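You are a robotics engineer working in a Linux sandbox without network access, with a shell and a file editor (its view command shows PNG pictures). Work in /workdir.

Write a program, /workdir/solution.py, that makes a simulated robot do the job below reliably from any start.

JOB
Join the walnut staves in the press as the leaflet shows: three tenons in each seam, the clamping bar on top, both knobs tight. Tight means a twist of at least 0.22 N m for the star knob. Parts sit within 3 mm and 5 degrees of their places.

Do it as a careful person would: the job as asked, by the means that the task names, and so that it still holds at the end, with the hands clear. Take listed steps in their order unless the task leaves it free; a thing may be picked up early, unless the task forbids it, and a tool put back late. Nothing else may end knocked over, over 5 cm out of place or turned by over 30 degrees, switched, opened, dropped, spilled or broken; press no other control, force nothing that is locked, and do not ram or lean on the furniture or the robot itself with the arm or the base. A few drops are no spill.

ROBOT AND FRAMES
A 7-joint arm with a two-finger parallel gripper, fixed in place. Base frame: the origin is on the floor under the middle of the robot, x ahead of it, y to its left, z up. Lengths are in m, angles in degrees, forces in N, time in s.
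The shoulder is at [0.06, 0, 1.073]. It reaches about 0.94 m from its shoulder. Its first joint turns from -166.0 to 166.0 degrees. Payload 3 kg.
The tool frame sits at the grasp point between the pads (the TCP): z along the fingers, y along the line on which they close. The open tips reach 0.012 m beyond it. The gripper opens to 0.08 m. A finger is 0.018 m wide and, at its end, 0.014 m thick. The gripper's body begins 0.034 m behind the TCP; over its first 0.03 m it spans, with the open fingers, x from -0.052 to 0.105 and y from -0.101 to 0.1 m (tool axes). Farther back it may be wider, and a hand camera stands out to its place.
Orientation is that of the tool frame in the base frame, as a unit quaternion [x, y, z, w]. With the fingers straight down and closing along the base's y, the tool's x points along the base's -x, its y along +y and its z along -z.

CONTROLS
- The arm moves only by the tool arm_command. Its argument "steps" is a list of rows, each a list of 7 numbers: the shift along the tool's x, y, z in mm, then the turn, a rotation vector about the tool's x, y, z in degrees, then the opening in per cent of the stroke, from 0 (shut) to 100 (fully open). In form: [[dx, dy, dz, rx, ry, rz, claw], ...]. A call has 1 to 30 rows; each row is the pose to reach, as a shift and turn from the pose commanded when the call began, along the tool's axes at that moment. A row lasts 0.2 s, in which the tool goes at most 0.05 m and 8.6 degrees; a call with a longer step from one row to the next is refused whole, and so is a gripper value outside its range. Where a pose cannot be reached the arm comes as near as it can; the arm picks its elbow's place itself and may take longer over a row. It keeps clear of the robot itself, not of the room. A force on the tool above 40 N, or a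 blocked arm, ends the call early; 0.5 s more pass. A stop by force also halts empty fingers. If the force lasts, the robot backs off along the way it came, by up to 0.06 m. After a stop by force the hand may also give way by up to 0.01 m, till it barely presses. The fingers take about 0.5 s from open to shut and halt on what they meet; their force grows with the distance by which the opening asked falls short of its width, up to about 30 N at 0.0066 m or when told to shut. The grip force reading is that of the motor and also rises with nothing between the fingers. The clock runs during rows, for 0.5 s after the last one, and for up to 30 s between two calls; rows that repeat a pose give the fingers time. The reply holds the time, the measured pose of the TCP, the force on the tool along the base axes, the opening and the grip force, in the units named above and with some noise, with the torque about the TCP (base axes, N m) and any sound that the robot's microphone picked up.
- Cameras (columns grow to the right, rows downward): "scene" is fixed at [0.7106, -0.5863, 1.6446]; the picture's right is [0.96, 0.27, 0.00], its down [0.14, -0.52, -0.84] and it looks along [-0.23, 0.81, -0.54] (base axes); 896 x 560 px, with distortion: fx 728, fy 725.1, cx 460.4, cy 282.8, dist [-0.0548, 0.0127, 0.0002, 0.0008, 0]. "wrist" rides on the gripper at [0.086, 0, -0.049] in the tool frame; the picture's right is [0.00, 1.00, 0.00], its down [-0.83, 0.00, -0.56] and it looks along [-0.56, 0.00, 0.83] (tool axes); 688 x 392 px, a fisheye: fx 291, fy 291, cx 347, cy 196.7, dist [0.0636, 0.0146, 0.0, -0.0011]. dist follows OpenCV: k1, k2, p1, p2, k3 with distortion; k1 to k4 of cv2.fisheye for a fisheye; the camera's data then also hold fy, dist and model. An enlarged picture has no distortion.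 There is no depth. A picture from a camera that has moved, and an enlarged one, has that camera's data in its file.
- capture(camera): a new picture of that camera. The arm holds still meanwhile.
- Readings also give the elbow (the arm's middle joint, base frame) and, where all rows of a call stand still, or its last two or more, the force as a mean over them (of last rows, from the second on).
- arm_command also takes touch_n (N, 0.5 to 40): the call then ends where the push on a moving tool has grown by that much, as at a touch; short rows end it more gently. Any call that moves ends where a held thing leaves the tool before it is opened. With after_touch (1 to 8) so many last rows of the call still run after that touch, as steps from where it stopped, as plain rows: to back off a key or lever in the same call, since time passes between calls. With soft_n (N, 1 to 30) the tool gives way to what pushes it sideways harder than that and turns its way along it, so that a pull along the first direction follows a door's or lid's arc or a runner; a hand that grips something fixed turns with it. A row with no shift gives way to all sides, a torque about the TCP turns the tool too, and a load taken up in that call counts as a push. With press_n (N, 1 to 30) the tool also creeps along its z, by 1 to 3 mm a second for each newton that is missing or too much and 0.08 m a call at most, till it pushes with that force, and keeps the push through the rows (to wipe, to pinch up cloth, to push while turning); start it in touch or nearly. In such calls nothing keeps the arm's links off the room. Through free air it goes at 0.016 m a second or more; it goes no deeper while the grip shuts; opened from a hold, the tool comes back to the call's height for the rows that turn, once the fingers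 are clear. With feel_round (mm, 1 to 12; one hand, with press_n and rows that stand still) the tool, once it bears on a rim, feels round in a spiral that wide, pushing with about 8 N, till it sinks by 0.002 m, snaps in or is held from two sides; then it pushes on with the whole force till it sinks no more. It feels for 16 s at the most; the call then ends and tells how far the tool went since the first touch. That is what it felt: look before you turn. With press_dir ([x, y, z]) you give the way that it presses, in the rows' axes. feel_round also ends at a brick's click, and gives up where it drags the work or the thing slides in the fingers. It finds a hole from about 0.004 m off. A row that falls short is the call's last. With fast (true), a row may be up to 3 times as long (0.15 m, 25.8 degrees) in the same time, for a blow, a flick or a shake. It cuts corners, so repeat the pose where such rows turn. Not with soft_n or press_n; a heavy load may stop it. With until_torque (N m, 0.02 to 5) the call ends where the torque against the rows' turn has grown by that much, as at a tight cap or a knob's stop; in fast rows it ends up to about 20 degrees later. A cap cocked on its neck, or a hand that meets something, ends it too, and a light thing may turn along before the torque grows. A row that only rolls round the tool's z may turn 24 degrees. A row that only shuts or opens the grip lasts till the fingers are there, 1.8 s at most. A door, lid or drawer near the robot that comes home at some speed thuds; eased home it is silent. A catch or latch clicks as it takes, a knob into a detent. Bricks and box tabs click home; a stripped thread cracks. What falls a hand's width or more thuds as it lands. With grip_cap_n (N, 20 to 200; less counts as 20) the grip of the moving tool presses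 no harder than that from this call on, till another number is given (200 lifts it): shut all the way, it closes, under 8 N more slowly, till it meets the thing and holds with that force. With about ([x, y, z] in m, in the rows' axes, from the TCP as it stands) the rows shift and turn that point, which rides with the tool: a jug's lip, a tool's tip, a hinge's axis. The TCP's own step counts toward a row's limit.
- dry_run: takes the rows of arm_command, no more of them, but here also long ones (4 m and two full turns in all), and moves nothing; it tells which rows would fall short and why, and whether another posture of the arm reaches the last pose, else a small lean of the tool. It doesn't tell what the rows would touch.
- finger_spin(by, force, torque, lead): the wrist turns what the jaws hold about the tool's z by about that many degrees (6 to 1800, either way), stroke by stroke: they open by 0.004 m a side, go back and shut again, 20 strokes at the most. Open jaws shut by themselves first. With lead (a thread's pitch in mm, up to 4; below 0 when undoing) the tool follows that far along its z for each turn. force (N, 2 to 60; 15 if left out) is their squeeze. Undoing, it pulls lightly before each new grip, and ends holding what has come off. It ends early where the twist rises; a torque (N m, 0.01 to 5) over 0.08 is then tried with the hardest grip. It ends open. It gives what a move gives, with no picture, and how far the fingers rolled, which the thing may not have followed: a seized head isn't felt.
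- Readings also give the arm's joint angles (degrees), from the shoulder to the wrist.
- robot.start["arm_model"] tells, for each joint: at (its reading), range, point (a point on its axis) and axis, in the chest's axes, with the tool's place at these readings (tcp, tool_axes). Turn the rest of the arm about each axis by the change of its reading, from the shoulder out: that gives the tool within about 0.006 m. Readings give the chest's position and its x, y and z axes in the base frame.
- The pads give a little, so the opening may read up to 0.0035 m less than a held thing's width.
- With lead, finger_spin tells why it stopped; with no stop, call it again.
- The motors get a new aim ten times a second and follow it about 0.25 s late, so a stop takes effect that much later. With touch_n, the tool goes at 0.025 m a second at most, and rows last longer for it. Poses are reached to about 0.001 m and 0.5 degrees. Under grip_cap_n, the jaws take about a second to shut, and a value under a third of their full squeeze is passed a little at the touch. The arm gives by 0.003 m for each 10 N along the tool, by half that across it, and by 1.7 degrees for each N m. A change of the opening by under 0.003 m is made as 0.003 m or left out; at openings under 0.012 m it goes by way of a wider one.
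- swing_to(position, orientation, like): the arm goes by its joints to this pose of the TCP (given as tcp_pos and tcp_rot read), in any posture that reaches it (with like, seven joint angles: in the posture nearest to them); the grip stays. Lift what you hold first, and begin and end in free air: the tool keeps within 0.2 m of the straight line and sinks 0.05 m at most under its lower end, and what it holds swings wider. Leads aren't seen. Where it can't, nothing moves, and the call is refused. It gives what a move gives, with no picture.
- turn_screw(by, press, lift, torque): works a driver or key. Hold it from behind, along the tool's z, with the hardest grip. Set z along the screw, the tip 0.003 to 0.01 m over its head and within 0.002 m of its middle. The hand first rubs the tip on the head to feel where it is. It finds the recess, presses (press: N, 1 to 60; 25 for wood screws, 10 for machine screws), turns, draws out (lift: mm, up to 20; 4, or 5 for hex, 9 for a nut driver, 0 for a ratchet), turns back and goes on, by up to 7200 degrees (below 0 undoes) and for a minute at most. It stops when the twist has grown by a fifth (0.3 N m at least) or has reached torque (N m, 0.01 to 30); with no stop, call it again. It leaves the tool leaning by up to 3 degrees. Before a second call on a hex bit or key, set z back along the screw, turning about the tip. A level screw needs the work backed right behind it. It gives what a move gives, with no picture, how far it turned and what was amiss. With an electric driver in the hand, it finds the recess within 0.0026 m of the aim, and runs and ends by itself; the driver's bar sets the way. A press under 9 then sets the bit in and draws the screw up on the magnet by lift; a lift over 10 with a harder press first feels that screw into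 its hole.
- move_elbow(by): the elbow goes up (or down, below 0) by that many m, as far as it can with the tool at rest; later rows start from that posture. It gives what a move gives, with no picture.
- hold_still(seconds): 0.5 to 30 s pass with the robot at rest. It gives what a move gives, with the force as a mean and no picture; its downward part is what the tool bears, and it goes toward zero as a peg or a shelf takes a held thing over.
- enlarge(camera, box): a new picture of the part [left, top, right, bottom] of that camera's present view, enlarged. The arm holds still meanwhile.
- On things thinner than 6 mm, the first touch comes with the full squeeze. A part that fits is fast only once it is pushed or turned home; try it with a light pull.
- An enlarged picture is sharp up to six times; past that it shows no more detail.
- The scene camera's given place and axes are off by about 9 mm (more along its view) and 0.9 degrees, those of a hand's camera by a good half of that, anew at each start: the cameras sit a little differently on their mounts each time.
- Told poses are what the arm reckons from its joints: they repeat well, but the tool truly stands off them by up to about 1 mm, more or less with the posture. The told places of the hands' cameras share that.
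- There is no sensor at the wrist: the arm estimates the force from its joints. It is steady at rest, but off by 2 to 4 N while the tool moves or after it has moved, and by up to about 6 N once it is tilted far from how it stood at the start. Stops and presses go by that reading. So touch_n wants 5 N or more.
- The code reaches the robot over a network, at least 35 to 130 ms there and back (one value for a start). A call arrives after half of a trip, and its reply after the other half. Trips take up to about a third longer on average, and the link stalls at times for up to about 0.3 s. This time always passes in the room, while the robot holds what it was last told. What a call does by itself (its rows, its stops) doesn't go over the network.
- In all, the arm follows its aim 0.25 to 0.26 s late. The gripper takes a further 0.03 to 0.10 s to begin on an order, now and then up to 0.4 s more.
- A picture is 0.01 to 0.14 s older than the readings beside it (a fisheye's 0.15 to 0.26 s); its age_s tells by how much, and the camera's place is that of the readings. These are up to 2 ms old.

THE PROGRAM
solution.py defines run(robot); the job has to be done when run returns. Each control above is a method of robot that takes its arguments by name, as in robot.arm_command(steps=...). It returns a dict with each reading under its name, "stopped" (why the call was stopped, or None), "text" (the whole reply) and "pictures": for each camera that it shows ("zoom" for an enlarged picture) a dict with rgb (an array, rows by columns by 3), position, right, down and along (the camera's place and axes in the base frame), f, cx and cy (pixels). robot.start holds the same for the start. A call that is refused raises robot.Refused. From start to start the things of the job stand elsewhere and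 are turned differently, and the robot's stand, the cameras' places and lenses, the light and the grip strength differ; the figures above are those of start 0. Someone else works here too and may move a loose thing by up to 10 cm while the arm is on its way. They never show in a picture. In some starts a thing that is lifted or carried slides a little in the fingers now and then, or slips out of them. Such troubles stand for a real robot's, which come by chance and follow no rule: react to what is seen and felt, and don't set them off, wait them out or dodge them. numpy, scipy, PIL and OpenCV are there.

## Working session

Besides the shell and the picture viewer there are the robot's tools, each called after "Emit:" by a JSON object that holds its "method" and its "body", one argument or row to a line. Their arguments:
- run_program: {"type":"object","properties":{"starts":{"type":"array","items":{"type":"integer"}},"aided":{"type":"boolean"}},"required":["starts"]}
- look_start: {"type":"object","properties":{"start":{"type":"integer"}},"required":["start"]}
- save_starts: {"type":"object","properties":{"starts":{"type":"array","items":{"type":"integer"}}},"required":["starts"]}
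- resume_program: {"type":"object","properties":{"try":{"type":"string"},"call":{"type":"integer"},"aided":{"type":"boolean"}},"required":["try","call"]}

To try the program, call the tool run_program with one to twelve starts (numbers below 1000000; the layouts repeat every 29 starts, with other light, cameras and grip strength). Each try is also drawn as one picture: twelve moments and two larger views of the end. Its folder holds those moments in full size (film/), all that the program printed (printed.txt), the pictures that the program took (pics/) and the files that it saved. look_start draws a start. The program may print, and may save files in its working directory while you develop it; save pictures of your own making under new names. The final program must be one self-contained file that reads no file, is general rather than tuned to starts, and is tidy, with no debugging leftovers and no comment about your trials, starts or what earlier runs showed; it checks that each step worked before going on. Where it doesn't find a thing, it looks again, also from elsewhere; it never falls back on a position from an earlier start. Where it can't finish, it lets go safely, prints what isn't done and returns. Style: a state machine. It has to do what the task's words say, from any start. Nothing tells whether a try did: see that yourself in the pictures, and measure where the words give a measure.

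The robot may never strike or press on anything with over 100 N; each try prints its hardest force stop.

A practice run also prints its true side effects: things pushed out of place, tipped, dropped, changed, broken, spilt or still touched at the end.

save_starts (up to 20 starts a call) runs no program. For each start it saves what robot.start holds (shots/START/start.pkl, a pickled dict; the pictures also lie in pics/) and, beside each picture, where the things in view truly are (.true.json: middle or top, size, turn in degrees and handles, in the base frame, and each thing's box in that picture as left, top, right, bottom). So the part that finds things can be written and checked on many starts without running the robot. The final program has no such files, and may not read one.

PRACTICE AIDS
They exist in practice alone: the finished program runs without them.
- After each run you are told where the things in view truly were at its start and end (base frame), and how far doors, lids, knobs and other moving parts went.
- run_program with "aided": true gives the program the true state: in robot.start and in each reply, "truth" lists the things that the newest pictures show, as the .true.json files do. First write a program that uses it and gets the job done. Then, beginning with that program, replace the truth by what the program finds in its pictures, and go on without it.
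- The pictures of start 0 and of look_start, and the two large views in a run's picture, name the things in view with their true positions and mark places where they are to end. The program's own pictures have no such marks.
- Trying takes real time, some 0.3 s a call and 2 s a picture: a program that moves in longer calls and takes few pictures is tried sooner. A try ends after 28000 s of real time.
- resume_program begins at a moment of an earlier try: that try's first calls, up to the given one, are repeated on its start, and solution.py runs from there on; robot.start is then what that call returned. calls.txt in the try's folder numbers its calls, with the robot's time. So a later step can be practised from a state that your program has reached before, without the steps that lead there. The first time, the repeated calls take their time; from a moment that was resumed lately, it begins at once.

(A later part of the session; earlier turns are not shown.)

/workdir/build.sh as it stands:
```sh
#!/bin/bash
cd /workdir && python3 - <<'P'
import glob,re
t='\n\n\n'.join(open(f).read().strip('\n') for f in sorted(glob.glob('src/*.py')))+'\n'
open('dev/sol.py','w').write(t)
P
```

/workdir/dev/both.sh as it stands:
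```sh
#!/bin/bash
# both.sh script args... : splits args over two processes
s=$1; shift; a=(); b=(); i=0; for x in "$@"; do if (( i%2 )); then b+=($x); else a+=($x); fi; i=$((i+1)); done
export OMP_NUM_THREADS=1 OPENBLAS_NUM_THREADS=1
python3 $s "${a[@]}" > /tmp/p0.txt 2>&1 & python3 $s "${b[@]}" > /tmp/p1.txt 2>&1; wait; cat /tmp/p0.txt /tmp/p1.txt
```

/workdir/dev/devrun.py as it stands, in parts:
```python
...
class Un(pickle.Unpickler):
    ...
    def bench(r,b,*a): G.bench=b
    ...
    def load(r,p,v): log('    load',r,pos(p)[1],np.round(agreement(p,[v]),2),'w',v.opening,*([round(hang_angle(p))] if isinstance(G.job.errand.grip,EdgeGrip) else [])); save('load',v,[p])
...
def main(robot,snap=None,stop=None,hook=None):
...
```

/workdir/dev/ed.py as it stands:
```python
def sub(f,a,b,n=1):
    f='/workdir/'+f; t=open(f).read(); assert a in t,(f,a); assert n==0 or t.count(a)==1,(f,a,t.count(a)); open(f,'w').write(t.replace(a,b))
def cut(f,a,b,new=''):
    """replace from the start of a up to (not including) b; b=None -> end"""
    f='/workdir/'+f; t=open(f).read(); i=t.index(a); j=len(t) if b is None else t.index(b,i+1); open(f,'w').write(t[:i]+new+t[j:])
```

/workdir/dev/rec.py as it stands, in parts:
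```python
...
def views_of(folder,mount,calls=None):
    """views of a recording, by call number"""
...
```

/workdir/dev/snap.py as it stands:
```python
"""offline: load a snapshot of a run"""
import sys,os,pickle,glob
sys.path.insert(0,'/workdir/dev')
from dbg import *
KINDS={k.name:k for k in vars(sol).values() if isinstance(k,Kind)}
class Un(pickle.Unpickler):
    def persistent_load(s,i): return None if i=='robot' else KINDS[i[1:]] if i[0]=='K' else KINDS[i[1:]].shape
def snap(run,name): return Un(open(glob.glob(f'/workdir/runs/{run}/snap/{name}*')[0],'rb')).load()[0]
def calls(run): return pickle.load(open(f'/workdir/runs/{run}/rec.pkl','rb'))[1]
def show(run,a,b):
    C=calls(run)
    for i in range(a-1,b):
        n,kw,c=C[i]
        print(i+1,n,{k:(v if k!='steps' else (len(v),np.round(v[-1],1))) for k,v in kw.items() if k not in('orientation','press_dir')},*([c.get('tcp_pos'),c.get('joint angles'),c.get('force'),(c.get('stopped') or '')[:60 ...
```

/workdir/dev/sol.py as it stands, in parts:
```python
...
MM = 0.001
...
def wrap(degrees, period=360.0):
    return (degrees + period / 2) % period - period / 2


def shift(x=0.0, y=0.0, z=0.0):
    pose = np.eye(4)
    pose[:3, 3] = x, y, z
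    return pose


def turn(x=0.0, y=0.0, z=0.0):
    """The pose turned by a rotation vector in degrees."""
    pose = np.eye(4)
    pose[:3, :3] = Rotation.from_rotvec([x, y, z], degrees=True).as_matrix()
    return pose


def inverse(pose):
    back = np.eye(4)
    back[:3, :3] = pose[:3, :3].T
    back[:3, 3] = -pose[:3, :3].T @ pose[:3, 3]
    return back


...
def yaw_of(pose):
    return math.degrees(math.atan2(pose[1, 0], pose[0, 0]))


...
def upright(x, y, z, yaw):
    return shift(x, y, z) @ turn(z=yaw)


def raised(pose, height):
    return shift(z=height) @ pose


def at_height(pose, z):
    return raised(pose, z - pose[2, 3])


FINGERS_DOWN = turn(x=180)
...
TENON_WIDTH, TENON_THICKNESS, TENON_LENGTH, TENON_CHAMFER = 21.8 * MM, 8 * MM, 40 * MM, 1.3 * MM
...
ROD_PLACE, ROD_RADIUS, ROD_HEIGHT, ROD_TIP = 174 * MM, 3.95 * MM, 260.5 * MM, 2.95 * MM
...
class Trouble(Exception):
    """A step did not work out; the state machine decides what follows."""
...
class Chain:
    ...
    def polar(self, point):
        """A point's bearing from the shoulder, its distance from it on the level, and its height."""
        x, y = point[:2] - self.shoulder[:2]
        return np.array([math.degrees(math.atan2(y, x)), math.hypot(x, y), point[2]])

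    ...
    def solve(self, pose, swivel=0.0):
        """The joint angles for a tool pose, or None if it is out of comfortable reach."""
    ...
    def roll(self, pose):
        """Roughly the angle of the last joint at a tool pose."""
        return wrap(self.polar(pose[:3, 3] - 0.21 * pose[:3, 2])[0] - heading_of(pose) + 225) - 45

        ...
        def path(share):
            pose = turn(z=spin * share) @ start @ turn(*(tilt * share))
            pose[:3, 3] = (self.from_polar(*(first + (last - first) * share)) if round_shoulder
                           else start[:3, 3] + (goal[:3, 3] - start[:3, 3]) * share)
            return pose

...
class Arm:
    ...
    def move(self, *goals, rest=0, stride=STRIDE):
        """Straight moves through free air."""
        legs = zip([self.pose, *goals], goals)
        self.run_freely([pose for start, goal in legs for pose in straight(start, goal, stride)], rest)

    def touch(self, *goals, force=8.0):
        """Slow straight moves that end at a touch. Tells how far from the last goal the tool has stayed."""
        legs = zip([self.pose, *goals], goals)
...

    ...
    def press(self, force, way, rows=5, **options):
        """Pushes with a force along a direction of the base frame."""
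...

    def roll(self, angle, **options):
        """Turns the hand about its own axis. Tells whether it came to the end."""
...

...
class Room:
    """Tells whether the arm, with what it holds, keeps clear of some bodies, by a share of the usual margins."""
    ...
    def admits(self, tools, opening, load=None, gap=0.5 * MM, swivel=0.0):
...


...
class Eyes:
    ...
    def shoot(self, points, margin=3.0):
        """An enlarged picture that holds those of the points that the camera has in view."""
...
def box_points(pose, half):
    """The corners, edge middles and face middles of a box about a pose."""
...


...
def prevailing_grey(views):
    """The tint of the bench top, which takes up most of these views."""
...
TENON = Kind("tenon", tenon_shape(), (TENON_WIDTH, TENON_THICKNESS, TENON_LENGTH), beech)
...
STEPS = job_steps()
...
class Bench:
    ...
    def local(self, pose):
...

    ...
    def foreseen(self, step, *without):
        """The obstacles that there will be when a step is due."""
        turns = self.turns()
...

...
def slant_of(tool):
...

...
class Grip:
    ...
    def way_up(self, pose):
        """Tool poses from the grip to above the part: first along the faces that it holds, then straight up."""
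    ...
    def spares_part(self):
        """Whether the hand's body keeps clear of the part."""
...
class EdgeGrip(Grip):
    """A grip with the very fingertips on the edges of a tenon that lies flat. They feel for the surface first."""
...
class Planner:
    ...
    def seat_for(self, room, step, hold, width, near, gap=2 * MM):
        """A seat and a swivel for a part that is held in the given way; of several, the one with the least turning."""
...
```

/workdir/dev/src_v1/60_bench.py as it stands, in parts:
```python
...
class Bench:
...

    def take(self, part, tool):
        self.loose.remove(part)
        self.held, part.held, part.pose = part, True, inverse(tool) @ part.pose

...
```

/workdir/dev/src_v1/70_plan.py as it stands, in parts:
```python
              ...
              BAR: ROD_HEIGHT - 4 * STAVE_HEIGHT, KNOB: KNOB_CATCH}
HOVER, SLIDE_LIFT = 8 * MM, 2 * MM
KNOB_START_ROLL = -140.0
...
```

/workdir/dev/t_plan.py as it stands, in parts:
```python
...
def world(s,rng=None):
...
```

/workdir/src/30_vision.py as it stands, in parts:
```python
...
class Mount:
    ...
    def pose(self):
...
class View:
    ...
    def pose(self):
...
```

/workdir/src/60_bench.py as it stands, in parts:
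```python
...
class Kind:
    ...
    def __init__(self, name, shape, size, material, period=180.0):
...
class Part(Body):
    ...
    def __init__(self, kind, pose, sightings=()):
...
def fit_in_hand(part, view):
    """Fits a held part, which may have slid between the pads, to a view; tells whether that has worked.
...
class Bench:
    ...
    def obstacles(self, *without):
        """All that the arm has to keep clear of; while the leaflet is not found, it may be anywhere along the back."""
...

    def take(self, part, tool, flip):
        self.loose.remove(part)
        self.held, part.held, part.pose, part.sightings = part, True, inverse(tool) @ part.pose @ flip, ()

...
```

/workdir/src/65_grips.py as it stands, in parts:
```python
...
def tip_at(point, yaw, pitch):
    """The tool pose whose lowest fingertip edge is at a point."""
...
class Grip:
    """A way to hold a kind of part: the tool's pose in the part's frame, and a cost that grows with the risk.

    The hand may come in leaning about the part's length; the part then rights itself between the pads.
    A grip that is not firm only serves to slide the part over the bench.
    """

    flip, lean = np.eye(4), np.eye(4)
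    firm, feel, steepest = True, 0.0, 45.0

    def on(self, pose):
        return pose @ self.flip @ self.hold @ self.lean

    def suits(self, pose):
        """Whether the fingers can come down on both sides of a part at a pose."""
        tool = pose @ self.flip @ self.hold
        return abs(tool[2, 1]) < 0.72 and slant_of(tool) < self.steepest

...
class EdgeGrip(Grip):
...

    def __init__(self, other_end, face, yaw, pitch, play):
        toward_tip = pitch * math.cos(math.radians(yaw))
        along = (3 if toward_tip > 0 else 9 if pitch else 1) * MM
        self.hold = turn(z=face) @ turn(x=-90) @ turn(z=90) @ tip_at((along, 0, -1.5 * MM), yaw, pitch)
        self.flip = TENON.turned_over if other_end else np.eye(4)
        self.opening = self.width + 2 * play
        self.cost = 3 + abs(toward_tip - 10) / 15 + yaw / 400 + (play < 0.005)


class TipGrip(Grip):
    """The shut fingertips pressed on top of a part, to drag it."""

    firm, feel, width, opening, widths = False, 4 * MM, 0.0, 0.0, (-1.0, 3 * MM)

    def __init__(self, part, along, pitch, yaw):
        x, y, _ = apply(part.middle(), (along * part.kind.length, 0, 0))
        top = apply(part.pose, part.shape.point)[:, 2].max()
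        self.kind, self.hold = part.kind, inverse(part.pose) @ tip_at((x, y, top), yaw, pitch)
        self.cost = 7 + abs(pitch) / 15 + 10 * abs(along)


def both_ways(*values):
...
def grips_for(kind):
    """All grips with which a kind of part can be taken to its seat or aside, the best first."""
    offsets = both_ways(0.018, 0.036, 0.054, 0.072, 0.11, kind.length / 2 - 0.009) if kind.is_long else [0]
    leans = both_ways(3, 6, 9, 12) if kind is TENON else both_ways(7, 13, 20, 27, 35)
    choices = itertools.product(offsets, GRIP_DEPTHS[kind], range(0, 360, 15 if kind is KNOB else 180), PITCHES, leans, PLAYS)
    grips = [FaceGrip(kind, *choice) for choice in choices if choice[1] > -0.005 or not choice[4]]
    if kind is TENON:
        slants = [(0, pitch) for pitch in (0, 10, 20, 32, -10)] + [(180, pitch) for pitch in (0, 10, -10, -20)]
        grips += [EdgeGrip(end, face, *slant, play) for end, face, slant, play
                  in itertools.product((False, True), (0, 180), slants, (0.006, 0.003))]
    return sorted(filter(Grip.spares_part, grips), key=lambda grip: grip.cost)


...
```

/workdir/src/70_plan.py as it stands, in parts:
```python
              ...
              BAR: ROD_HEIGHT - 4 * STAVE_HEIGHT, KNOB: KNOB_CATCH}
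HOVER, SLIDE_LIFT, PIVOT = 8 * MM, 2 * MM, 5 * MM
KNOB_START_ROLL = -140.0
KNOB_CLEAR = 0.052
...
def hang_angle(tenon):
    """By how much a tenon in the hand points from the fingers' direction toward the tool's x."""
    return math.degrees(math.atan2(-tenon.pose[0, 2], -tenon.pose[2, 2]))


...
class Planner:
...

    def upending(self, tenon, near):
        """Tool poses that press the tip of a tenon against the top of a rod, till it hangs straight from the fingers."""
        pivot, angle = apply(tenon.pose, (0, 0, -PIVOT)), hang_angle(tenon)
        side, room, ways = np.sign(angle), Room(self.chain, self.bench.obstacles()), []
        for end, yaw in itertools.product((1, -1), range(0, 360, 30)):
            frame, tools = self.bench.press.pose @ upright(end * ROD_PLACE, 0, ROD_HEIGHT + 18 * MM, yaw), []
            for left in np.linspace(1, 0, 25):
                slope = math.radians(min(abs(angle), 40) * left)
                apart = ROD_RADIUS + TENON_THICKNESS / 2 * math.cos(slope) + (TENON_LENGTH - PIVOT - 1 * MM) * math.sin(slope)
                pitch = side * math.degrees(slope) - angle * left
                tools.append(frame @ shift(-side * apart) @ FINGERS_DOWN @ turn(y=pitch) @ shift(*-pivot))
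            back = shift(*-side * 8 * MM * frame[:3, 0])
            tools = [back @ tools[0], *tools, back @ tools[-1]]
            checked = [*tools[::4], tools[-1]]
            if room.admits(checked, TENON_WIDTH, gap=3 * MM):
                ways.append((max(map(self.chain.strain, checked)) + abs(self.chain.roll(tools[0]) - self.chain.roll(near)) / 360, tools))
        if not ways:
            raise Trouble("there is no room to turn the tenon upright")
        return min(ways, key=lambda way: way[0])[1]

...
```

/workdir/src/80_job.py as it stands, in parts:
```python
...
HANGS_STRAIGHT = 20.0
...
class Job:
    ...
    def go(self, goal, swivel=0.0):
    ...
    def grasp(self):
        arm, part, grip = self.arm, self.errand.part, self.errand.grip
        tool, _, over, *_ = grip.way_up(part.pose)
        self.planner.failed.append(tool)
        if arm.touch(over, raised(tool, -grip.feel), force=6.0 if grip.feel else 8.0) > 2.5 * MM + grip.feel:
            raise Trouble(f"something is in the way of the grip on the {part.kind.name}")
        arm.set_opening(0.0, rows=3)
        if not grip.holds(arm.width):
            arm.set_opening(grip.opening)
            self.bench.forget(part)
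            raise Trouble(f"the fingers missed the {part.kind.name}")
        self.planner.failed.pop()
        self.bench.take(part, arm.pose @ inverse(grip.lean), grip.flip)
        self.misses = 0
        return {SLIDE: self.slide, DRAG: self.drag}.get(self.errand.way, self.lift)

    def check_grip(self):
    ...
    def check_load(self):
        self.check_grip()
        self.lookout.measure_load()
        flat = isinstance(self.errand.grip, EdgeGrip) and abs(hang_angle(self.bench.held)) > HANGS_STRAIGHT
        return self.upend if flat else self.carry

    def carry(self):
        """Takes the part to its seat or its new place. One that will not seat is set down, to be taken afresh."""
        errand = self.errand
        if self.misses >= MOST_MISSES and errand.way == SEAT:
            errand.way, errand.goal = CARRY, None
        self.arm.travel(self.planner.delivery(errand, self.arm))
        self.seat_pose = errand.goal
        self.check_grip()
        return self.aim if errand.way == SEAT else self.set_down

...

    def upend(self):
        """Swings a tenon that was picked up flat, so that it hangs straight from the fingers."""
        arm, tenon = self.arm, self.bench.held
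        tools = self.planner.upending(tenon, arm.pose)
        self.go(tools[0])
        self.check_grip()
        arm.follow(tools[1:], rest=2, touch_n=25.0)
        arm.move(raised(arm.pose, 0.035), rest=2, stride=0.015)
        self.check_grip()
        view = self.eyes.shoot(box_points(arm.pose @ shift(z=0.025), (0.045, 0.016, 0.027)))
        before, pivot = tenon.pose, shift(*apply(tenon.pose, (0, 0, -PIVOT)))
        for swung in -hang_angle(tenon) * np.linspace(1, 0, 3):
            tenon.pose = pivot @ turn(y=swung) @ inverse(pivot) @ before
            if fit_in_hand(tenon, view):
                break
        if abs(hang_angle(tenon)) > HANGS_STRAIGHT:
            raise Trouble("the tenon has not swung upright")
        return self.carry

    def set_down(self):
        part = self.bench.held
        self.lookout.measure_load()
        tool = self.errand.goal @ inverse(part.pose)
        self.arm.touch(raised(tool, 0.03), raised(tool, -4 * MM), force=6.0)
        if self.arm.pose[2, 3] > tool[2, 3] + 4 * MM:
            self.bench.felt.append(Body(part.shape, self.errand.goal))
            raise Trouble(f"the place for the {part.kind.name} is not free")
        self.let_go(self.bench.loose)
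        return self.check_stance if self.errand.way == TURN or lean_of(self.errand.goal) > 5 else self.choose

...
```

```bash
cd /workdir; cat > dev/t_side.py <<'E'
from t_plan import *
gs=[(yaw,p,EdgeGrip(False,0,yaw,p,0.006)) for yaw in (0,180) for p in (32,20,10,0,-10,-20)]
for yaw,p,g in gs: print(yaw,p,'spares',g.spares_part(),'slant',round(slant_of(g.hold)),'camera z',round(g.hold[2,0],2),np.round(g.hold[:3,3]*1000,1)) if sys.argv[1]=='0' else 0
for s in map(int,sys.argv[1:]):
    ch,b=world(s); pl=Planner(ch,b); out=[]
    for step,(k,_) in enumerate(STEPS):
        if k is not TENON: continue
        room=Room(ch,b.foreseen(step))
        r=''
        for yaw,p,g in gs:
            x=pl.seat_for(room,step,g.hold,g.width,b.press.pose@FINGERS_DOWN)
            r+='.' if not x else 'o' if x[1]==0 else 's'
        out.append(r)
    print(s,round(yaw_of(b.press.pose)),' '.join(out),flush=True)
E
./build.sh; time dev/both.sh dev/t_side.py $(seq 0 28)
```

```text
0 32 spares True slant 58 camera z -0.85 [-0.  13.4 -4.3]
0 20 spares True slant 70 camera z -0.94 [-0.  12.9 -7.4]
0 10 spares True slant 80 camera z -0.98 [ 0.  11.9 -9.8]
0 0 spares True slant 90 camera z -1.0 [-0.  10.5 -1. ]
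0 -10 spares True slant 100 camera z -0.98 [-0.  11.9 -2.2]
0 -20 spares True slant 110 camera z -0.94 [-0.  12.9 -4.6]
180 32 spares True slant 122 camera z 0.85 [ 0.  13.4 -7.7]
180 20 spares True slant 110 camera z 0.94 [ 0.  12.9 -4.6]
180 10 spares True slant 100 camera z 0.98 [ 0.  11.9 -2.2]
180 0 spares True slant 90 camera z 1.0 [ 0.  10.5 -1. ]
180 -10 spares True slant 80 camera z 0.98 [ 0.  11.9 -9.8]
180 -20 spares True slant 70 camera z 0.94 [ 0.  12.9 -7.4]
0 -45 .........o.. ............ ............ ........oo.. ............ ............ .......ooo.. .......ss... ............
2 -45 .........o.. ............ ............ ........oo.. ............ ............ .......ooo.. ............ ............
4 -45 .........o.. .........o.. ............ .......ooo.. .......soo.. ............ .......ooo.. .......ooo.. ............
6 -45 .........o.. .........o.. ............ .......ooo.. ........oo.. ............ .......ooo.. .......ooo.. ............
8 -45 ............ ............ ............ .......ss... ............ ............ .......sss.. ............ ............
10 -90 .........o.. ............ ............ ........oo.. ............ ............ .......ooo.. ............ ............
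12 -90 .........o.. ............ ............ .......ooo.. ........oo.. ............ .......ooo.. .......ooo.. ............
14 -45 .........o.. ............ ............ .......ooo.. ............ ............ .......ooo.. ............ ............
16 -45 .........o.. .........o.. ............ .......ooo.. ........oo.. ............ .......ooo.. .......ooo.. ............
18 -90 .........o.. ............ ............ ........oo.. ............ ............ .......ooo.. ............ ............
20 -45 .........o.. .........o.. ............ ........oo.. ........oo.. ............ .......ooo.. .......ooo.. ............
22 -135 .........o.. ............ ............ .......ooo.. ............ ............ .......ooo.. ............ ............
24 -45 .........o.. .........o.. ............ .......ooo.. .......ooo.. ............ .......ooo.. .......ooo.. ............
26 -45 .........o.. ............ ............ ........oo.. ............ ............ .......ooo.. ............ ............
28 -45 .........o.. ............ ............ .......ooo.. ............ ............ .......ooo.. ............ ............
1 -90 .........o.. ............ ............ .......ooo.. ............ ............ .......ooo.. ............ ............
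3 -45 .........o.. ............ ............ .......ooo.. ........s... ............ .......ooo.. .......sss.. ............
5 -90 ............ ............ ............ ........o... ............ ............ .......o.... ............ ............
7 -45 .........o.. ............ ............ .......ooo.. ............ ............ .......ooo.. ............ ............
9 -135 .........o.. ............ ............ .......ooo.. ............ ............ .......ooo.. ............ ............
11 -45 .........o.. ............ ............ .......ooo.. ............ ............ .......ooo.. .......ss... ............
13 -90 .........o.. .........o.. ............ .......ooo.. ........oo.. ........o... .......ooo.. .......ooo.. .......o....
15 -45 .........o.. .........o.. ............ .......ooo.. .......ooo.. ............ .......ooo.. .......ooo.. ............
17 -45 ............ ............ ............ ........s... ............ ............ .......sss.. ............ ............
19 -90 .........o.. ............ ............ .......ooo.. ............ ............ .......ooo.. ............ ............
21 -90 ............ ............ ............ ............ ............ ............ ............ ............ ............
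23 -45 .........o.. ............ ............ .......ooo.. ............ ............ .......ooo.. ............ ............
25 -45 .........o.. ............ ............ ........oo.. ............ ............ .......ooo.. ............ ............
27 -45 .........o.. ............ ............ .......soo.. ............ ............ .......ooo.. ............ ............
real	0m7.971s
user	0m15.170s
sys	0m0.118s
```

```bash
cd /workdir; cat > dev/t_side.py <<'E'
from t_plan import *
ps=(0,20,30,35,40,45,50,60,-20,-30,-40,-50)
holds=[shift(z=-0.014)@turn(z=90)@FINGERS_DOWN@turn(y=p)@shift(z=-0.008) for p in ps]
for s in map(int,sys.argv[1:]):
    ch,b=world(s); pl=Planner(ch,b); out=[]
    for step,(k,_) in enumerate(STEPS):
        if k is not TENON: continue
        room=Room(ch,b.foreseen(step))
        r=''
        for h in holds:
            x=pl.seat_for(room,step,h,TENON_WIDTH,b.press.pose@FINGERS_DOWN)
            r+='.' if not x else 'o' if x[1]==0 else 's'
        out.append(r)
    print(s,round(yaw_of(b.press.pose)),np.round(b.local(shift(*ch.shoulder))[:2,3],2),' '.join(out),flush=True)
E
time dev/both.sh dev/t_side.py 0 1 2 5 8 9 13 17 21 22
```

```text
0 -45 [ 0.15 -0.67] ............ ............ ............ ............ ............ ............ ............ ............ ............
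2 -45 [ 0.1  -0.52] ............ ............ ............ ............ ............ ............ ............ ............ ............
8 -45 [ 0.05 -0.62] ............ ............ ............ ............ ............ ............ ............ ............ ............
13 -90 [ 0.21 -0.5 ] ............ ............ ............ ............ ............ ............ ............ ............ ............
21 -90 [ 0.01 -0.55] ............ ............ ............ ............ ............ ............ ............ ............ ............
1 -90 [ 0.06 -0.5 ] ............ ............ ............ ............ ............ ............ ............ ............ ............
5 -90 [ 0.01 -0.5 ] ............ ............ ............ ............ ............ ............ ............ ............ ............
9 -135 [ 0.12 -0.67] ............ ............ ............ ............ ............ ............ ............ ............ ............
17 -45 [ 0.05 -0.62] ............ ............ ............ ............ ............ ............ ............ ............ ............
22 -135 [ 0.12 -0.62] ............ ............ ............ ............ ............ ............ ............ ............ ............
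real	0m0.780s
user	0m1.407s
sys	0m0.092s
```

```bash
cd /workdir; cp -r src dev/src_v3; cat dev/ed.py; PYTHONPATH=dev python3 - <<'E'
from ed import *
f='src/65_grips.py'
sub(f,"    flip, lean = np.eye(4), np.eye(4)\n    firm, feel, steepest = True, 0.0, 45.0\n","    lean, firm, feel, steepest = np.eye(4), True, 0.0, 45.0\n")
sub(f," @ self.flip","",0)
cut(f,"    def __init__(self, other_end, face","class TipGrip",'''    def __init__(self, face, yaw, pitch, along, play):
        self.hold = TENON.centre @ turn(z=face) @ turn(x=-90) @ turn(z=yaw + 90) @ tip_at((along, 0, -1.5 * MM), 0, pitch)
        self.opening = self.width + 2 * play
        self.cost = 3 + abs(pitch) / 10 + abs(along) / (4 * MM) + (play < 0.005)


''')
cut(f,"        slants = [(0, pitch)","    return sorted(filter(Grip.spares_part",'''        choices = itertools.product((0, 180), (0, 180), (0, 10, 20, 32, -10), both_ways(5 * MM), (0.006, 0.003))
        grips += [EdgeGrip(*choice) for choice in choices]
''')
f='src/60_bench.py'
sub(f,"def take(self, part, tool, flip):","def take(self, part, tool):")
sub(f,"inverse(tool) @ part.pose @ flip, ()","inverse(tool) @ part.pose, ()")
f='src/80_job.py'
sub(f,", grip.flip)",")")
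cut(f,"        flat = isinstance(self.errand.grip, EdgeGrip)","    def carry(self)",'''        flat = isinstance(self.errand.grip, EdgeGrip) and abs(hang_angle(self.bench.held)) > HANGS_STRAIGHT
        return self.upend if flat else self.carry

''')
cut(f,"    def upend(self):","    def set_down(self):",'''    def upend(self):
        """Swings a tenon that was picked up flat, so that it hangs straight from the fingers."""
        arm, tenon = self.arm, self.bench.held
        if tenon.pose[2, 2] > 0:
            tenon.pose = tenon.pose @ TENON.turned_over
        first, *tools, last = self.planner.upending(tenon, arm.pose)
        self.go(first)
        self.check_grip()
        arm.touch(*tools, force=25.0)
        arm.move(at_height(last, arm.pose[2, 3]), last, rest=2, stride=0.015)
        self.check_grip()
        view = self.eyes.shoot(box_points(arm.pose @ tenon.middle(), 0.025))
        before, middle = tenon.pose, shift(*tenon.middle()[:3, 3])
        for swung in -hang_angle(tenon) * np.linspace(1, 0, 3):
            tenon.pose = middle @ turn(y=swung) @ inverse(middle) @ before
            if fit_in_hand(tenon, view):
                break
        if abs(hang_angle(tenon)) > HANGS_STRAIGHT:
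            raise Trouble("the tenon has not swung upright")
        return self.carry

''')
f='src/70_plan.py'
sub(f,"HOVER, SLIDE_LIFT, PIVOT = 8 * MM, 2 * MM, 5 * MM","HOVER, SLIDE_LIFT = 8 * MM, 2 * MM")
sub(f,"KNOB_START_ROLL =","UPENDING_WAY = np.array([(17, 22), (17, -22), (6.5, -22), (14, 36)]) * MM\nKNOB_START_ROLL =")
cut(f,"    def upending(self, tenon, near):","        if not ways:",'''    def upending(self, tenon, near):
        """Tool poses with which the top of a rod lifts one half of a flat tenon, and then pushes it upright.

        The way gives the place of the tenon's middle: beside the rod, and above its top.
        """
        side, room, ways = np.sign(tenon.pose[0, 2]), Room(self.chain, self.bench.obstacles()), []
        for end, yaw in itertools.product((1, -1), range(0, 360, 30)):
            frame = self.bench.press.pose @ upright(end * ROD_PLACE, 0, ROD_HEIGHT, yaw)
            tools = [frame @ shift(-side * beside, 0, above) @ FINGERS_DOWN @ shift(*-tenon.middle()[:3, 3])
                     for beside, above in UPENDING_WAY]
            if room.admits(tools, TENON_WIDTH, gap=3 * MM):
                turning = abs(self.chain.roll(tools[0]) - self.chain.roll(near)) / 360
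                ways.append((max(map(self.chain.strain, tools)) + turning, tools))
''')
sub(f,"return math.degrees(math.atan2(-tenon.pose[0, 2], -tenon.pose[2, 2]))","return wrap(math.degrees(math.atan2(tenon.pose[0, 2], tenon.pose[2, 2])), 180)")
E
./build.sh; grep -n "flip" src/*.py; dev/lg 022_start30 600 720 | head -70
```

```text
def sub(f,a,b,n=1):
    f='/workdir/'+f; t=open(f).read(); assert a in t,(f,a); assert n==0 or t.count(a)==1,(f,a,t.count(a)); open(f,'w').write(t.replace(a,b))
def cut(f,a,b,new=''):
    """replace from the start of a up to (not including) b; b=None -> end"""
    f='/workdir/'+f; t=open(f).read(); i=t.index(a); j=len(t) if b is None else t.index(b,i+1); open(f,'w').write(t[:i]+new+t[j:])
src/40_arm.py:90:                wrist_may_flip = abs(joints[4]) > 70 and joints[5] < 15
src/40_arm.py:91:                return joints if np.all((joints >= self.low) & (joints <= self.high)) and not wrist_may_flip else None
[600 1138s] fallen tenon [99.2 -221 -13.6] (array([80.6, -218.3, -14 , 33.8, -81.5, -49.1]), 85, (0.78))
[600 1138s] cpu 12s
[600 1138s] choose
[600 1138s] errand None
[600 1138s] TROUBLE choose no tenon is within the hand's reach
[600 1138s] recover
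[602 1146s] touch [0.2 0.1 0.6 0 0 0] F [0.6, -0.5, 0.1] w 0.0413
[602 1146s] survey
[622 1174s] leaflet [-314.7 153.9 -11.5 59.7 -0.8 -1.7]
[622 1174s] stock last outer stave [-355.9 -71.2 36.8 0.4 0.4 93.8] 0.96
[622 1174s] stock knob [-155.7 -161.5 5.2 0 0 10.4] 0.66
[622 1174s] stock bar [242.2 -139.8 3.8 0.1 0.3 -179.8] 0.96
[622 1174s] stock knob [27 -186.6 5.1 0 0 -25] 0.59
[622 1174s] stock rack [402 32.1 7 0.3 -0.4 35.2] 0.95
[627 1187s] rack [402 32.4 6.5 0.3 -0.3 35.1] []
[635 1207s] fallen tenon [13.4 -153 -16.9] (array([31.5, -141.7, -14.8, 67.3, 85.7, 112.3]), 86, (0.81))
[650 1230s] leaflet [-314.7 153.9 -11.5 59.7 -0.8 -1.7]
[650 1230s] stock last outer stave [-356 -71.3 36.7 0.4 0.5 93.8] 0.98
[650 1230s] stock knob [-155.8 -161.4 5.1 0 0 10.2] 0.66
[650 1230s] stock bar [242.2 -139.7 3.6 0 0.3 -179.8] 0.97
[650 1230s] stock knob [27 -186.9 5.4 0 0 -25.4] 0.63
[650 1230s] stock tenon [31.5 -141.7 -14.8 67.3 85.7 112.3] 0.6
[650 1230s] stock rack [402.1 32.9 6.5 0.3 -0.4 35.1] 0.88
[653 1242s] rack [402 32.5 6.4 0.3 -0.4 35.1] [0.0]
[661 1258s] fallen tenon [91.2 -223.3 -15.1] (array([120.4, -222.9, -13.6, 70.1, 66.7, 64.3]), 90, (0.97))
[661 1258s] cpu 13s
[661 1258s] choose
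[661 1258s] errand carry tenon Edge at [120.4 -222.9 -13.6 70.1 66.7 64.3] lean90 o0 slant10 l0 sw25 m1.0 cost3.0 -> False
[661 1258s] approach
[667 1274s] confirm True [120 -223.2 -14.3 70.5 65.7 65.2] 0.96
[667 1274s] grasp
[668 1278s] stop: stopped in row 18: the force on the tool changed by as much as was asked; the commanded pose now lies on the row's line, as far along as the tool got heard: None F [1.4, -1
[668 1278s] touch [0.5 0.2 -2.3 -0.1 0.4 0.3] F [1.4, -1.3, 1.6] w 0.0333
[669 1279s] lift
[670 1281s] check_load
[671 1281s] load True [-0.15 2.01 -0.45 0.43 0.31 1.02] [1 93] w 0.0205 80
[671 1281s] upend
[684 1306s] stop: stopped in row 15: the held thing left the tool; the commanded pose is now the measured one heard: thud F [2.6, -1.4, -0.2] w 0.0 at [-184.6 0.4 285.6]
[685 1308s] TROUBLE upend the tenon has left the fingers
[685 1308s] recover
[687 1313s] touch [-0.5 -0.4 -0.2 0 0 0] F [1.0, -0.1, 0.0] w 0.0099
[687 1313s] survey
[705 1334s] leaflet [-314.7 153.9 -11.5 59.7 -0.8 -1.7]
[705 1334s] stock last outer stave [-355.9 -71.2 37.1 0.4 0.5 93.8] 0.98
[705 1334s] stock knob [-155.6 -161.3 5.2 0 0 10.8] 0.62
[705 1334s] stock bar [242.1 -139.8 3.6 0.1 0.3 -179.8] 0.97
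[705 1334s] stock knob [26.7 -186.5 5.4 0 0 -25] 0.55
[705 1334s] stock tenon [31.5 -141.7 -14.8 67.3 85.7 112.3] 0.63
[705 1334s] stock rack [402 32.1 6.8 0.3 -0.4 35.2] 0.96
[708 1342s] rack [402 32.4 6.5 0.3 -0.3 35.1] [0.0]
```

```bash
cd /workdir; cp dev/drops.json dev/drops_022.json; echo '{}' > dev/drops.json; ls runs/022_start30/snap | sort -n | sed -n '/^66/p'; cat > dev/mkres.sh <<'E'
#!/bin/bash
# mkres RUN SNAP 'stop expr' ['hook stmts']
cat > /workdir/solution.py <<P
import sys; sys.path.insert(0,'/workdir/dev')
def run(robot):
    import devrun, numpy as np, sol
    def hook(job):
        job.troubles=job.dead_ends=0; job.n0=len(job.bench.built)
        if not hasattr(job.eyes.mount,'grey'): job.eyes.mount.grey=None
        ${4:-pass}
    devrun.main(robot,snap='/workdir/runs/$1/snap/$2.pkl',stop=lambda job,name: $3,hook=hook)
P
E
chmod +x dev/mkres.sh; sed -n 40,55p dev/rec.py; python3 - <<'E'
import sys; sys.path.insert(0,'dev')
from snap import *
import rec
j=snap('022_start30','661_choose'); m=j.eyes.mount
v=rec.views_of('runs/022_start30',m,range(635,651)); v=list(v.values()) if isinstance(v,dict) else v
print(len(v),prevailing_grey(v), hasattr(m,'grey'))
E
```

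```text
661_approach.pkl
661_choose.pkl
667_grasp.pkl
669_lift.pkl
def views_of(folder,mount,calls=None):
    """views of a recording, by call number"""
    import sol
    start,C=pickle.load(open(folder+'/rec.pkl','rb')); V={}
    files=[f for f in sorted(glob.glob(folder+'/pics/*.png'),key=lambda f:int(os.path.basename(f).split('_')[0])) if not os.path.basename(f).startswith('000')]
    n=sum(len(c[2]['pictures']) for c in C if isinstance(c[2],dict)); files=files[len(files)-n:]; k=0
    arm=sol.Arm.__new__(sol.Arm)
    if 'tcp_pos' in start: arm.note(start)
    for i,(name,kw,c) in enumerate(C,1):
        if isinstance(c,tuple): continue
        if 'tcp_pos' in c: arm.note(c)
        for p in c['pictures'].values():
            if name=='enlarge' and (calls is None or i in calls):
                p=dict(p,rgb=cv2.imread(files[k])[:,:,::-1].copy()); V[i]=sol.View(p,mount,arm.pose,arm.width)
            k+=1
    return V
6 [0.03  0.047] False
```

```bash
cd /workdir; dev/mkres.sh 022_start30 661_choose "job.troubles>=1 or len(job.bench.built)>job.n0 and name=='check_seat'" "job.eyes.mount.grey=np.array([0.03,0.047])"; cat solution.py
```

```text
import sys; sys.path.insert(0,'/workdir/dev')
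def run(robot):
    import devrun, numpy as np, sol
    def hook(job):
        job.troubles=job.dead_ends=0; job.n0=len(job.bench.built)
        if not hasattr(job.eyes.mount,'grey'): job.eyes.mount.grey=None
        job.eyes.mount.grey=np.array([0.03,0.047])
    devrun.main(robot,snap='/workdir/runs/022_start30/snap/661_choose.pkl',stop=lambda job,name: job.troubles>=1 or len(job.bench.built)>job.n0 and name=='check_seat',hook=hook)
```

Emit:
{"method": "resume_program", "body": {
  "try": "022_start30",
  "call": 661
}}

```text
start 30: the program ran to its end; ended at 1279 s after 8 calls; force stops 0; side effects: none; picture: runs/023_start30/film.png
truly, at the start (base frame, m): outer walnut stave middle [0.503, 0.344, 0.768], turned -2.0 degrees; small loose tenon middle [0.531, -0.336, 0.772], turned -55.0 degrees; small loose tenon middle [0.571, -0.308, 0.772], turned -55.0 degrees; small loose tenon middle [0.61, -0.281, 0.772], turned -55.0 degrees; inner walnut stave middle [0.545, 0.509, 0.768], turned -13.0 degrees; small loose tenon middle [0.555, -0.37, 0.772], turned -55.0 degrees; small loose tenon middle [0.595, -0.343, 0.772], turned -55.0 degrees; small loose tenon middle [0.634, -0.315, 0.772], turned -55.0 degrees; inner walnut stave middle [0.627, -0.209, 0.768], turned 0.0 degrees; small loose tenon middle [0.58, -0.405, 0.772], turned -55.0 degrees; small loose tenon middle [0.619, -0.377, 0.772], turned -55.0 degrees; small loose tenon middle [0.658, -0.35, 0.772], turned -55.0 degrees; outer walnut stave middle [0.49, 0.418, 0.768], turned 5.0 degrees; maple clamping bar middle [0.467, 0.081, 0.751], turned -91.0 degrees; star knob middle [0.4, 0.216, 0.751], turned -140.0 degrees; star knob middle [0.375, 0.033, 0.751], turned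 -55.0 degrees
truly, at the end (base frame, m): outer walnut stave middle [0.562, 0.059, 0.786], turned -90.0 degrees; small loose tenon middle [0.34, -0.041, 0.744], turned -5.0 degrees; inner walnut stave middle [0.562, 0.059, 0.842], turned -90.0 degrees; small loose tenon middle [0.408, 0.044, 0.744], turned -145.0 degrees; inner walnut stave middle [0.562, 0.06, 0.898], turned 90.0 degrees; outer walnut stave middle [0.491, 0.416, 0.768], turned 4.0 degrees; maple clamping bar middle [0.422, -0.182, 0.751], turned -90.0 degrees; star knob middle [0.4, 0.216, 0.751], turned -140.0 degrees; star knob middle [0.375, 0.033, 0.751], turned -55.0 degrees; tenon holder middle [0.595, -0.343, 0.752], turned -55.0 degrees
Trouble in state approach: there is no free way for the hand
stopped on purpose
real 10s, of that in calls 7s, 8 calls
sim time 1278.5
```

```bash
cd /workdir; dev/lg 023_start30; cat > /tmp/a.py <<'E'
import sys; sys.path.insert(0,'dev')
from snap import *
j=snap('023_start30','*_approach'); e=j.errand; b=j.bench; ch=j.arm.chain
print(len(b.built), e.swivel, e.margins)
above=e.grip.way_up(e.part.pose)[-1]
print(ch.solve(above,e.swivel), ch.solve(above,0), ch.polar(above[:3,3]), ch.roll(above))
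show('023_start30',1,8)
E
python3 /tmp/a.py
```

```text
[661 1258s] choose
[661 1258s] errand carry tenon Edge at [120.4 -222.9 -13.6 70.1 66.7 64.3] lean90 o-0 slant10 l0 sw25 m1.0 cost4.0 -> False
[661 1258s] approach
[667 1273s] confirm True [120.2 -223 -14.3 71.1 65 66.4] 0.97
[667 1273s] choose
[667 1273s] errand carry tenon Edge at [120.2 -223 -14.3 71.1 65 66.4] lean89 o-0 slant9 l0 sw-50 m1.0 cost4.0 -> False
[667 1273s] approach
[667 1273s] TROUBLE approach there is no free way for the hand
[667 1273s] recover
[669 1278s] touch [0 0.6 0.2 0 0 0] F [0.9, -1.3, 0.8] w 0.0434
10 -50.0 1.0
[ 47.939  -2.515 -50.    172.948  42.606  10.626  50.663] [ -0.411  -1.174   0.    172.108  49.036  12.051  46.043] [-6.953  0.282  0.811] 81.15410645184306
1 arm_command {'steps': (23, array([-46.6,  -2.4,  54.7, -15.6,   2.7, 155.6,  42.2]))} [0.3918, -0.0427, 0.9344] [-38.4, -24.8, 35.8, 161.8, 14.1, 46.1, -33.2] [1.2, -0.6, 0.1] 
2 arm_command {'steps': (16, array([ 21.5,  14.7,  44.3, -16.5,   4.6, 110.6,  42.2]))} [0.3623, -0.0376, 0.8933] [-49.0, -26.5, 46.0, 168.4, 45.1, 42.4, 51.5] [2.2, 0.1, -0.4] 
3 swing_to {'position': [0.3623, -0.0376, 0.8933], 'like': [-31.712403742435892, -21.902484253474583, 26.25, 169.6971534717362, 33.32252656763724, 37.066771588346796, 59.6746995516397]} [0.3628, -0.0367, 0.8936] [-30.5, -21.7, 25.0, 169.7, 32.5, 36.8, 60.3] [1.3, -1.1, 0.6] 
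4 arm_command {'steps': (3, array([-7.5, -9.2, 40.6,  0.1,  0. ,  0.1, 42.2]))} [0.3515, -0.0365, 0.8529] [-29.2, -12.8, 25.2, 171.5, 36.5, 26.4, 56.5] [2.0, -0.1, 0.7] 
5 arm_command {'steps': (6, array([-6.2, -7.9, 40.8,  0.3,  0. ,  0.1, 42.2]))} [0.3425, -0.0347, 0.8114] [-27.2, -1.4, 24.8, 171.2, 42.7, 15.5, 51.1] [-0.2, -0.9, -0.1] 
6 enlarge {'camera': 'wrist', 'box': [298, 158, 427, 314]} None None None 
7 arm_command {'steps': (2, array([ 0. ,  0. ,  0. ,  0. ,  0. ,  0. , 54.1]))} [0.3425, -0.0347, 0.8114] [-27.2, -1.4, 24.8, 171.2, 42.7, 15.5, 51.1] [-0.2, -1.0, -0.1] 
8 arm_command {'steps': (14, array([  8.5,  -1.7, -49.2,   0. ,   0. ,   0. ,  54.1])), 'touch_n': 15.0} [0.3431, -0.0347, 0.8612] [-28.3, -16.8, 24.5, 173.0, 36.1, 29.1, 57.7] [0.9, -1.3, 0.8] 
```

```bash
cd /workdir; for f in runs/0{15,16,17,18,19,20}*/log.txt runs/022_start{21,48}/log.txt; do grep -H -B6 -m2 "stop:.*held thing left" $f | grep -E "errand|held thing|carry|lift|seat" | sed 's/np.float64//g; s/  */ /g; s/the commanded pose is now the measured one//; s/runs.//; s/.log.txt//' | cut -c1-200; done; dev/lg 022_start21 0 9999 "TROUBLE|fallen|errand.*lean[1-9]"
```

```text
017_start28-[16611 16270s] seat
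017_start28-[16611 16270s] carry
017_start28-[16614 16273s] seat
017_start28-[16614 16273s] carry
017_start28:[16616 16275s] stop: stopped in row 3: the held thing left the tool;  heard: None F [1.6, 2.5, -1.4] w 0.0 at [ 95.3 -0.8 122.5]
017_start3-[138 271s] lift
017_start3-[140 273s] carry
017_start3:[141 274s] stop: stopped in row 3: the held thing left the tool;  heard: None F [0.7, -0.1, -1.6] w 0.0 at [452.3 -87.6 114.1]
018_start38-[199 392s] lift
018_start38-[201 394s] carry
018_start38:[202 401s] stop: stopped in row 28: the held thing left the tool;  heard: thud F [1.7, -0.2, -1.6] w 0.0 at [ 150.5 -136.1 160. ]
020_start21-[429 867s] lift
020_start21-[431 869s] carry
020_start21:[433 872s] stop: stopped in row 3: the held thing left the tool;  heard: None F [-0.7, 0.6, 0.0] w 0.0 at [121.3 191. 139. ]
020_start23-[191 370s] lift
020_start23-[193 372s] carry
020_start23:[196 375s] stop: stopped in row 3: the held thing left the tool;  heard: None F [1.0, 0.7, 1.1] w 0.0 at [280.1 49.7 167. ]
020_start3-[70 131s] lift
020_start3:[71 132s] stop: stopped in row 5: the held thing left the tool;  heard: None F [-0.9, 0.8, -3.5] w 0.0 at [-177.5 92.9 36.7]
022_start21-[88 197s] lift
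022_start21-[90 199s] carry
022_start21-[90 199s] deliver seat [-100. -0. 75.2 0. 0. 0. ] lean 0 slant 1 sw 0.0 miny -135.0
022_start21:[91 204s] stop: stopped in row 15: the held thing left the tool;  heard: thud F [-1.2, 0.1, -0.6] w 0.0 at [ 367.5 -135.6 134.4]
[91 204s] TROUBLE carry the arm was stopped: stopped in row 15: the held thing left the tool; the commanded pose is now the measured one
[120 254s] fallen tenon [415.9 -130.5 -14.9] (array([400.6, -136.4, 21.4, 0.5, 0.1, 172]), 0, (0.97))
```

```bash
cd /workdir; for a in "017_start3 125 146" "020_start21 420 470" "020_start23 185 235" "020_start3 60 105"; do set -- $a; echo == $1; W=170 dev/lg $1/ $2 $3 "errand|load|TROUBLE|fallen|stop: .*held"; done
```

```text
== 017_start3
== 020_start21
== 020_start23
== 020_start3awk: fatal: cannot open file `/workdir/runs/017_start3/calls.txt/log.txt' for reading: Not a directory
awk: fatal: cannot open file `/workdir/runs/020_start21/calls.txt/log.txt' for reading: Not a directory
awk: fatal: cannot open file `/workdir/runs/020_start23/calls.txt/log.txt' for reading: Not a directory
awk: fatal: cannot open file `/workdir/runs/020_start3/calls.txt/log.txt' for reading: Not a directory
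```

```bash
cd /workdir; sed -i 's|^f=.*|f=$(ls -d /workdir/runs/$1 /workdir/runs/$1* 2>/dev/null \| sort \| head -1)/log.txt|' dev/lg; for a in "017_start3 125 146" "020_start21 420 470" "020_start23 185 235" "020_start3 60 105"; do set -- $a; echo == $1; W=150 dev/lg $1 $2 $3 "errand|load|TROUBLE|fallen|stop: .*held"; done
```

```text
== 017_start3
[127 245s] load [-0.23 0.41 -1.25 -0.88 -0.05 0.16] [0.98 61] w 0.0074
[132 254s] errand seat tenon at [451.9 -86.5 34.9 -0.1 -0.1 176.4] o0 d4 p0 l0 open22 sw0/0 cost0.0 -> [100 0 75.2 0 0 180]
[140 273s] load [-0.81 0.44 -1.97 -0.92 0.09 0.11] [0.98 59] w 0.0074
[141 274s] stop: stopped in row 3: the held thing left the tool; the commanded pose is now the measured one heard: None F [0.7, -0.1, -1.6] w 0.0 at [
[141 274s] TROUBLE carry the arm was stopped: stopped in row 3: the held thing left the tool; the commanded pose is now the measured one
== 020_start21
[430 869s] check_load
[431 869s] load True [-0.15 -0.31 -0.74 0.29 0.1 -0.06] [1 60] w 0.0318
[433 872s] stop: stopped in row 3: the held thing left the tool; the commanded pose is now the measured one heard: None F [-0.7, 0.6, 0.0] w 0.0 at [1
[433 872s] TROUBLE carry the arm was stopped: stopped in row 3: the held thing left the tool; the commanded pose is now the measured one
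[460 919s] errand None
[460 919s] TROUBLE choose no bar is within the hand's reach
== 020_start23
[192 372s] check_load
[193 372s] load True [0.09 0.24 -0.07 0.15 -0.11 0.03] [1 99] w 0.0239
[196 375s] stop: stopped in row 3: the held thing left the tool; the commanded pose is now the measured one heard: None F [1.0, 0.7, 1.1] w 0.0 at [28
[196 375s] TROUBLE carry the arm was stopped: stopped in row 3: the held thing left the tool; the commanded pose is now the measured one
[227 427s] errand seat inner stave at [297.5 41.9 37 0.1 -0.1 87.2] o0 d16 p0 l0 open38 sw50/0 cost0.0 -> [0 0 112 0 0 0]
[235 446s] check_load
== 020_start3
[71 132s] stop: stopped in row 5: the held thing left the tool; the commanded pose is now the measured one heard: None F [-0.9, 0.8, -3.5] w 0.0 at [-
[71 132s] TROUBLE lift the arm was stopped: stopped in row 5: the held thing left the tool; the commanded pose is now the measured one
[103 178s] errand carry knob at [-185.2 99.8 5 0 0 9.6] o0 d-1 p22 l13 open52 sw25/0 cost8.8 -> [-120 -170 4.9 0 0 0]
```

```bash
cd /workdir; dev/mkres.sh 022_start30 661_choose "job.troubles>=3 or len(job.bench.built)>job.n0 and name=='check_seat'" "job.eyes.mount.grey=np.array([0.03,0.047])"
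```

```text
(no output)
```

Emit:
{"method": "resume_program", "body": {
  "try": "022_start30",
  "call": 661
}}

```text
start 30: the program ran to its end; ended at 1361 s after 60 calls; force stops 0; side effects: none; picture: runs/024_start30/film.png
truly, at the start (base frame, m): outer walnut stave middle [0.503, 0.344, 0.768], turned -2.0 degrees; small loose tenon middle [0.531, -0.336, 0.772], turned -55.0 degrees; small loose tenon middle [0.571, -0.308, 0.772], turned -55.0 degrees; small loose tenon middle [0.61, -0.281, 0.772], turned -55.0 degrees; inner walnut stave middle [0.545, 0.509, 0.768], turned -13.0 degrees; small loose tenon middle [0.555, -0.37, 0.772], turned -55.0 degrees; small loose tenon middle [0.595, -0.343, 0.772], turned -55.0 degrees; small loose tenon middle [0.634, -0.315, 0.772], turned -55.0 degrees; inner walnut stave middle [0.627, -0.209, 0.768], turned 0.0 degrees; small loose tenon middle [0.58, -0.405, 0.772], turned -55.0 degrees; small loose tenon middle [0.619, -0.377, 0.772], turned -55.0 degrees; small loose tenon middle [0.658, -0.35, 0.772], turned -55.0 degrees; outer walnut stave middle [0.49, 0.418, 0.768], turned 5.0 degrees; maple clamping bar middle [0.467, 0.081, 0.751], turned -91.0 degrees; star knob middle [0.4, 0.216, 0.751], turned -140.0 degrees; star knob middle [0.375, 0.033, 0.751], turned -55.0 degrees
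truly, at the end (base frame, m): outer walnut stave middle [0.562, 0.059, 0.786], turned -90.0 degrees; small loose tenon middle [0.34, -0.041, 0.744], turned -5.0 degrees; inner walnut stave middle [0.562, 0.059, 0.842], turned -90.0 degrees; small loose tenon middle [0.408, 0.044, 0.744], turned -145.0 degrees; inner walnut stave middle [0.562, 0.06, 0.898], turned 90.0 degrees; small loose tenon middle [0.562, 0.16, 0.925], turned -90.0 degrees; outer walnut stave middle [0.491, 0.416, 0.768], turned 4.0 degrees; maple clamping bar middle [0.422, -0.182, 0.751], turned -90.0 degrees; star knob middle [0.4, 0.216, 0.751], turned -140.0 degrees; star knob middle [0.375, 0.033, 0.751], turned -55.0 degrees; tenon holder middle [0.595, -0.343, 0.752], turned -55.0 degrees; extractor switch middle [0.563, -0.69, 0.991], turned to -25.0 degrees (shut -25.0, open 25.0)
truly, parts that move: extractor switch turns from -25 (shut) to 25 (open) degrees: -25 at the start, -25 to -25 on the way, -25 at the end
Trouble in state approach: there is no free way for the hand
Trouble in state approach: there is no free way for the hand
Trouble in state approach: there is no free way for the hand
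stopped on purpose
real 52s, of that in calls 42s, 60 calls
sim time 1360.5
```

```bash
cd /workdir; W=170 dev/lg 024_start30 669 | grep -v -E "stock|leaflet|rack"
```

```text
[669 1279s] touch [-0.2 0 0 -0.1 0.1 0.1] F [0.5, -0.8, 0.5] w 0.0434
[669 1279s] survey
[695 1316s] choose
[695 1316s] errand carry tenon Edge at [120.2 -223 -14.4 71.2 64.8 66.6] lean89 o0 slant9 l0 sw-50 m1.0 cost4.0 -> False
[695 1316s] approach
[695 1316s] TROUBLE approach there is no free way for the hand
[695 1316s] recover
[697 1323s] touch [0 -0.4 -0.6 0 0 0] F [1.7, -0.8, 0.6] w 0.0533
[697 1323s] survey
[719 1354s] choose
[719 1354s] errand carry tenon Edge at [120.2 -223 -14.4 71.2 64.8 66.6] lean89 o0 slant9 l0 sw-50 m1.0 cost4.0 -> False
[719 1354s] approach
[719 1354s] TROUBLE approach there is no free way for the hand
[719 1354s] recover
[721 1360s] touch [-0.1 -0.1 0.8 0 0 0] F [1.3, 1.1, 0.8] w 0.0634
```

```bash
cd /workdir; cat > /tmp/a.py <<'E'
import sys; sys.path.insert(0,'dev')
from snap import *
j=snap('024_start30','719_approach'); e=j.errand; b=j.bench; ch=j.arm.chain; pl=j.planner
above=e.grip.way_up(e.part.pose)[-1]
np.set_printoptions(precision=1,suppress=True)
for sw in (0,25,-25,-50):
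  print(sw,[ch.solve(t,sw) for t in e.grip.way_up(e.part.pose)][::2])
ch.high[3]=179
for sw in (0,-50):
  for dz in (0,0.02,0.04,0.08,0.15): print(sw,dz,ch.solve(raised(above,dz),sw))
print(ch.low,ch.high, j.robot, j.arm.joints)
E
python3 /tmp/a.py; python3 -c "
import pickle;print(pickle.load(open('/workdir/shots/1/start.pkl','rb'))['arm_model']['range'])"
```

```text
0 [None, array([   2.2,    4. ,    0. ,  169.5,   61.8,   10.1, -144.4]), array([   0.7,    0.6,    0. ,  171.3,   53.8,   11. , -137.7])]
25 [None, array([ -23.9,    4.1,   25. ,  170.1,   57.5,    8.5, -141.3]), array([ -24.4,    0.7,   25. ,  171.4,   53.4,   10.7, -137.3])]
-25 [array([  31. ,   18.1,  -25. ,  161.3,   91.5,   16.3, -169.1]), array([  28. ,    4.6,  -25. ,  168.9,   65.5,   11.9, -147. ]), array([  26. ,    0.8,  -25. ,  171.2,   54.8,   11.3, -138.4])]
-50 [array([  59. ,   26.1,  -50. ,  161.6,   95.2,   28.2, -167.5]), array([  54.2,    7.1,  -50. ,  168.2,   70.4,   15.1, -150.1]), array([  51.2,    1.1,  -50. ,  171. ,   55.8,   11.8, -139. ])]
0 0 [  -0.    -1.1    0.   172.1   50.1   11.7 -134.7]
0 0.02 [  -3.2   -7.7    0.   174.6   36.8   15.1 -124.2]
0 0.04 [  -5.7  -14.     0.   175.9   27.6   19.8 -117.1]
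0 0.08 [  -8.7  -25.6    0.   176.4   18.    30.4 -109.6]
0 0.15 [ -11.   -40.5    0.   173.2   12.1   48.4 -104.3]
-50 0 [  48.3   -2.4  -50.   173.    43.7   10.3 -130. ]
-50 0.02 [  34.8  -11.7  -50.   176.5    0.2   12.  -100. ]
-50 0.04 [ 28.6 -19.  -50.  176.5 -17.9  18.5 -87.6]
-50 0.08 [ 25.1 -33.3 -50.  175.5 -30.5  32.9 -78.1]
-50 0.15 [ 28.6 -54.4 -50.  171.3 -36.4  56.1 -69.3]
[-159.  -94. -159.   46. -159.  -28. -205.] [159.  94. 159. 179. 159. 174. 115.] None [-31.3  27.5  -1.1  94.6   0.8  74.1   0.2]
[[-164.0, 164.0], [-99.0, 99.0], [-164.0, 164.0], [6.0, 174.0], [-164.0, 164.0], [-33.0, 179.0], [-209.0, 119.0]]
```

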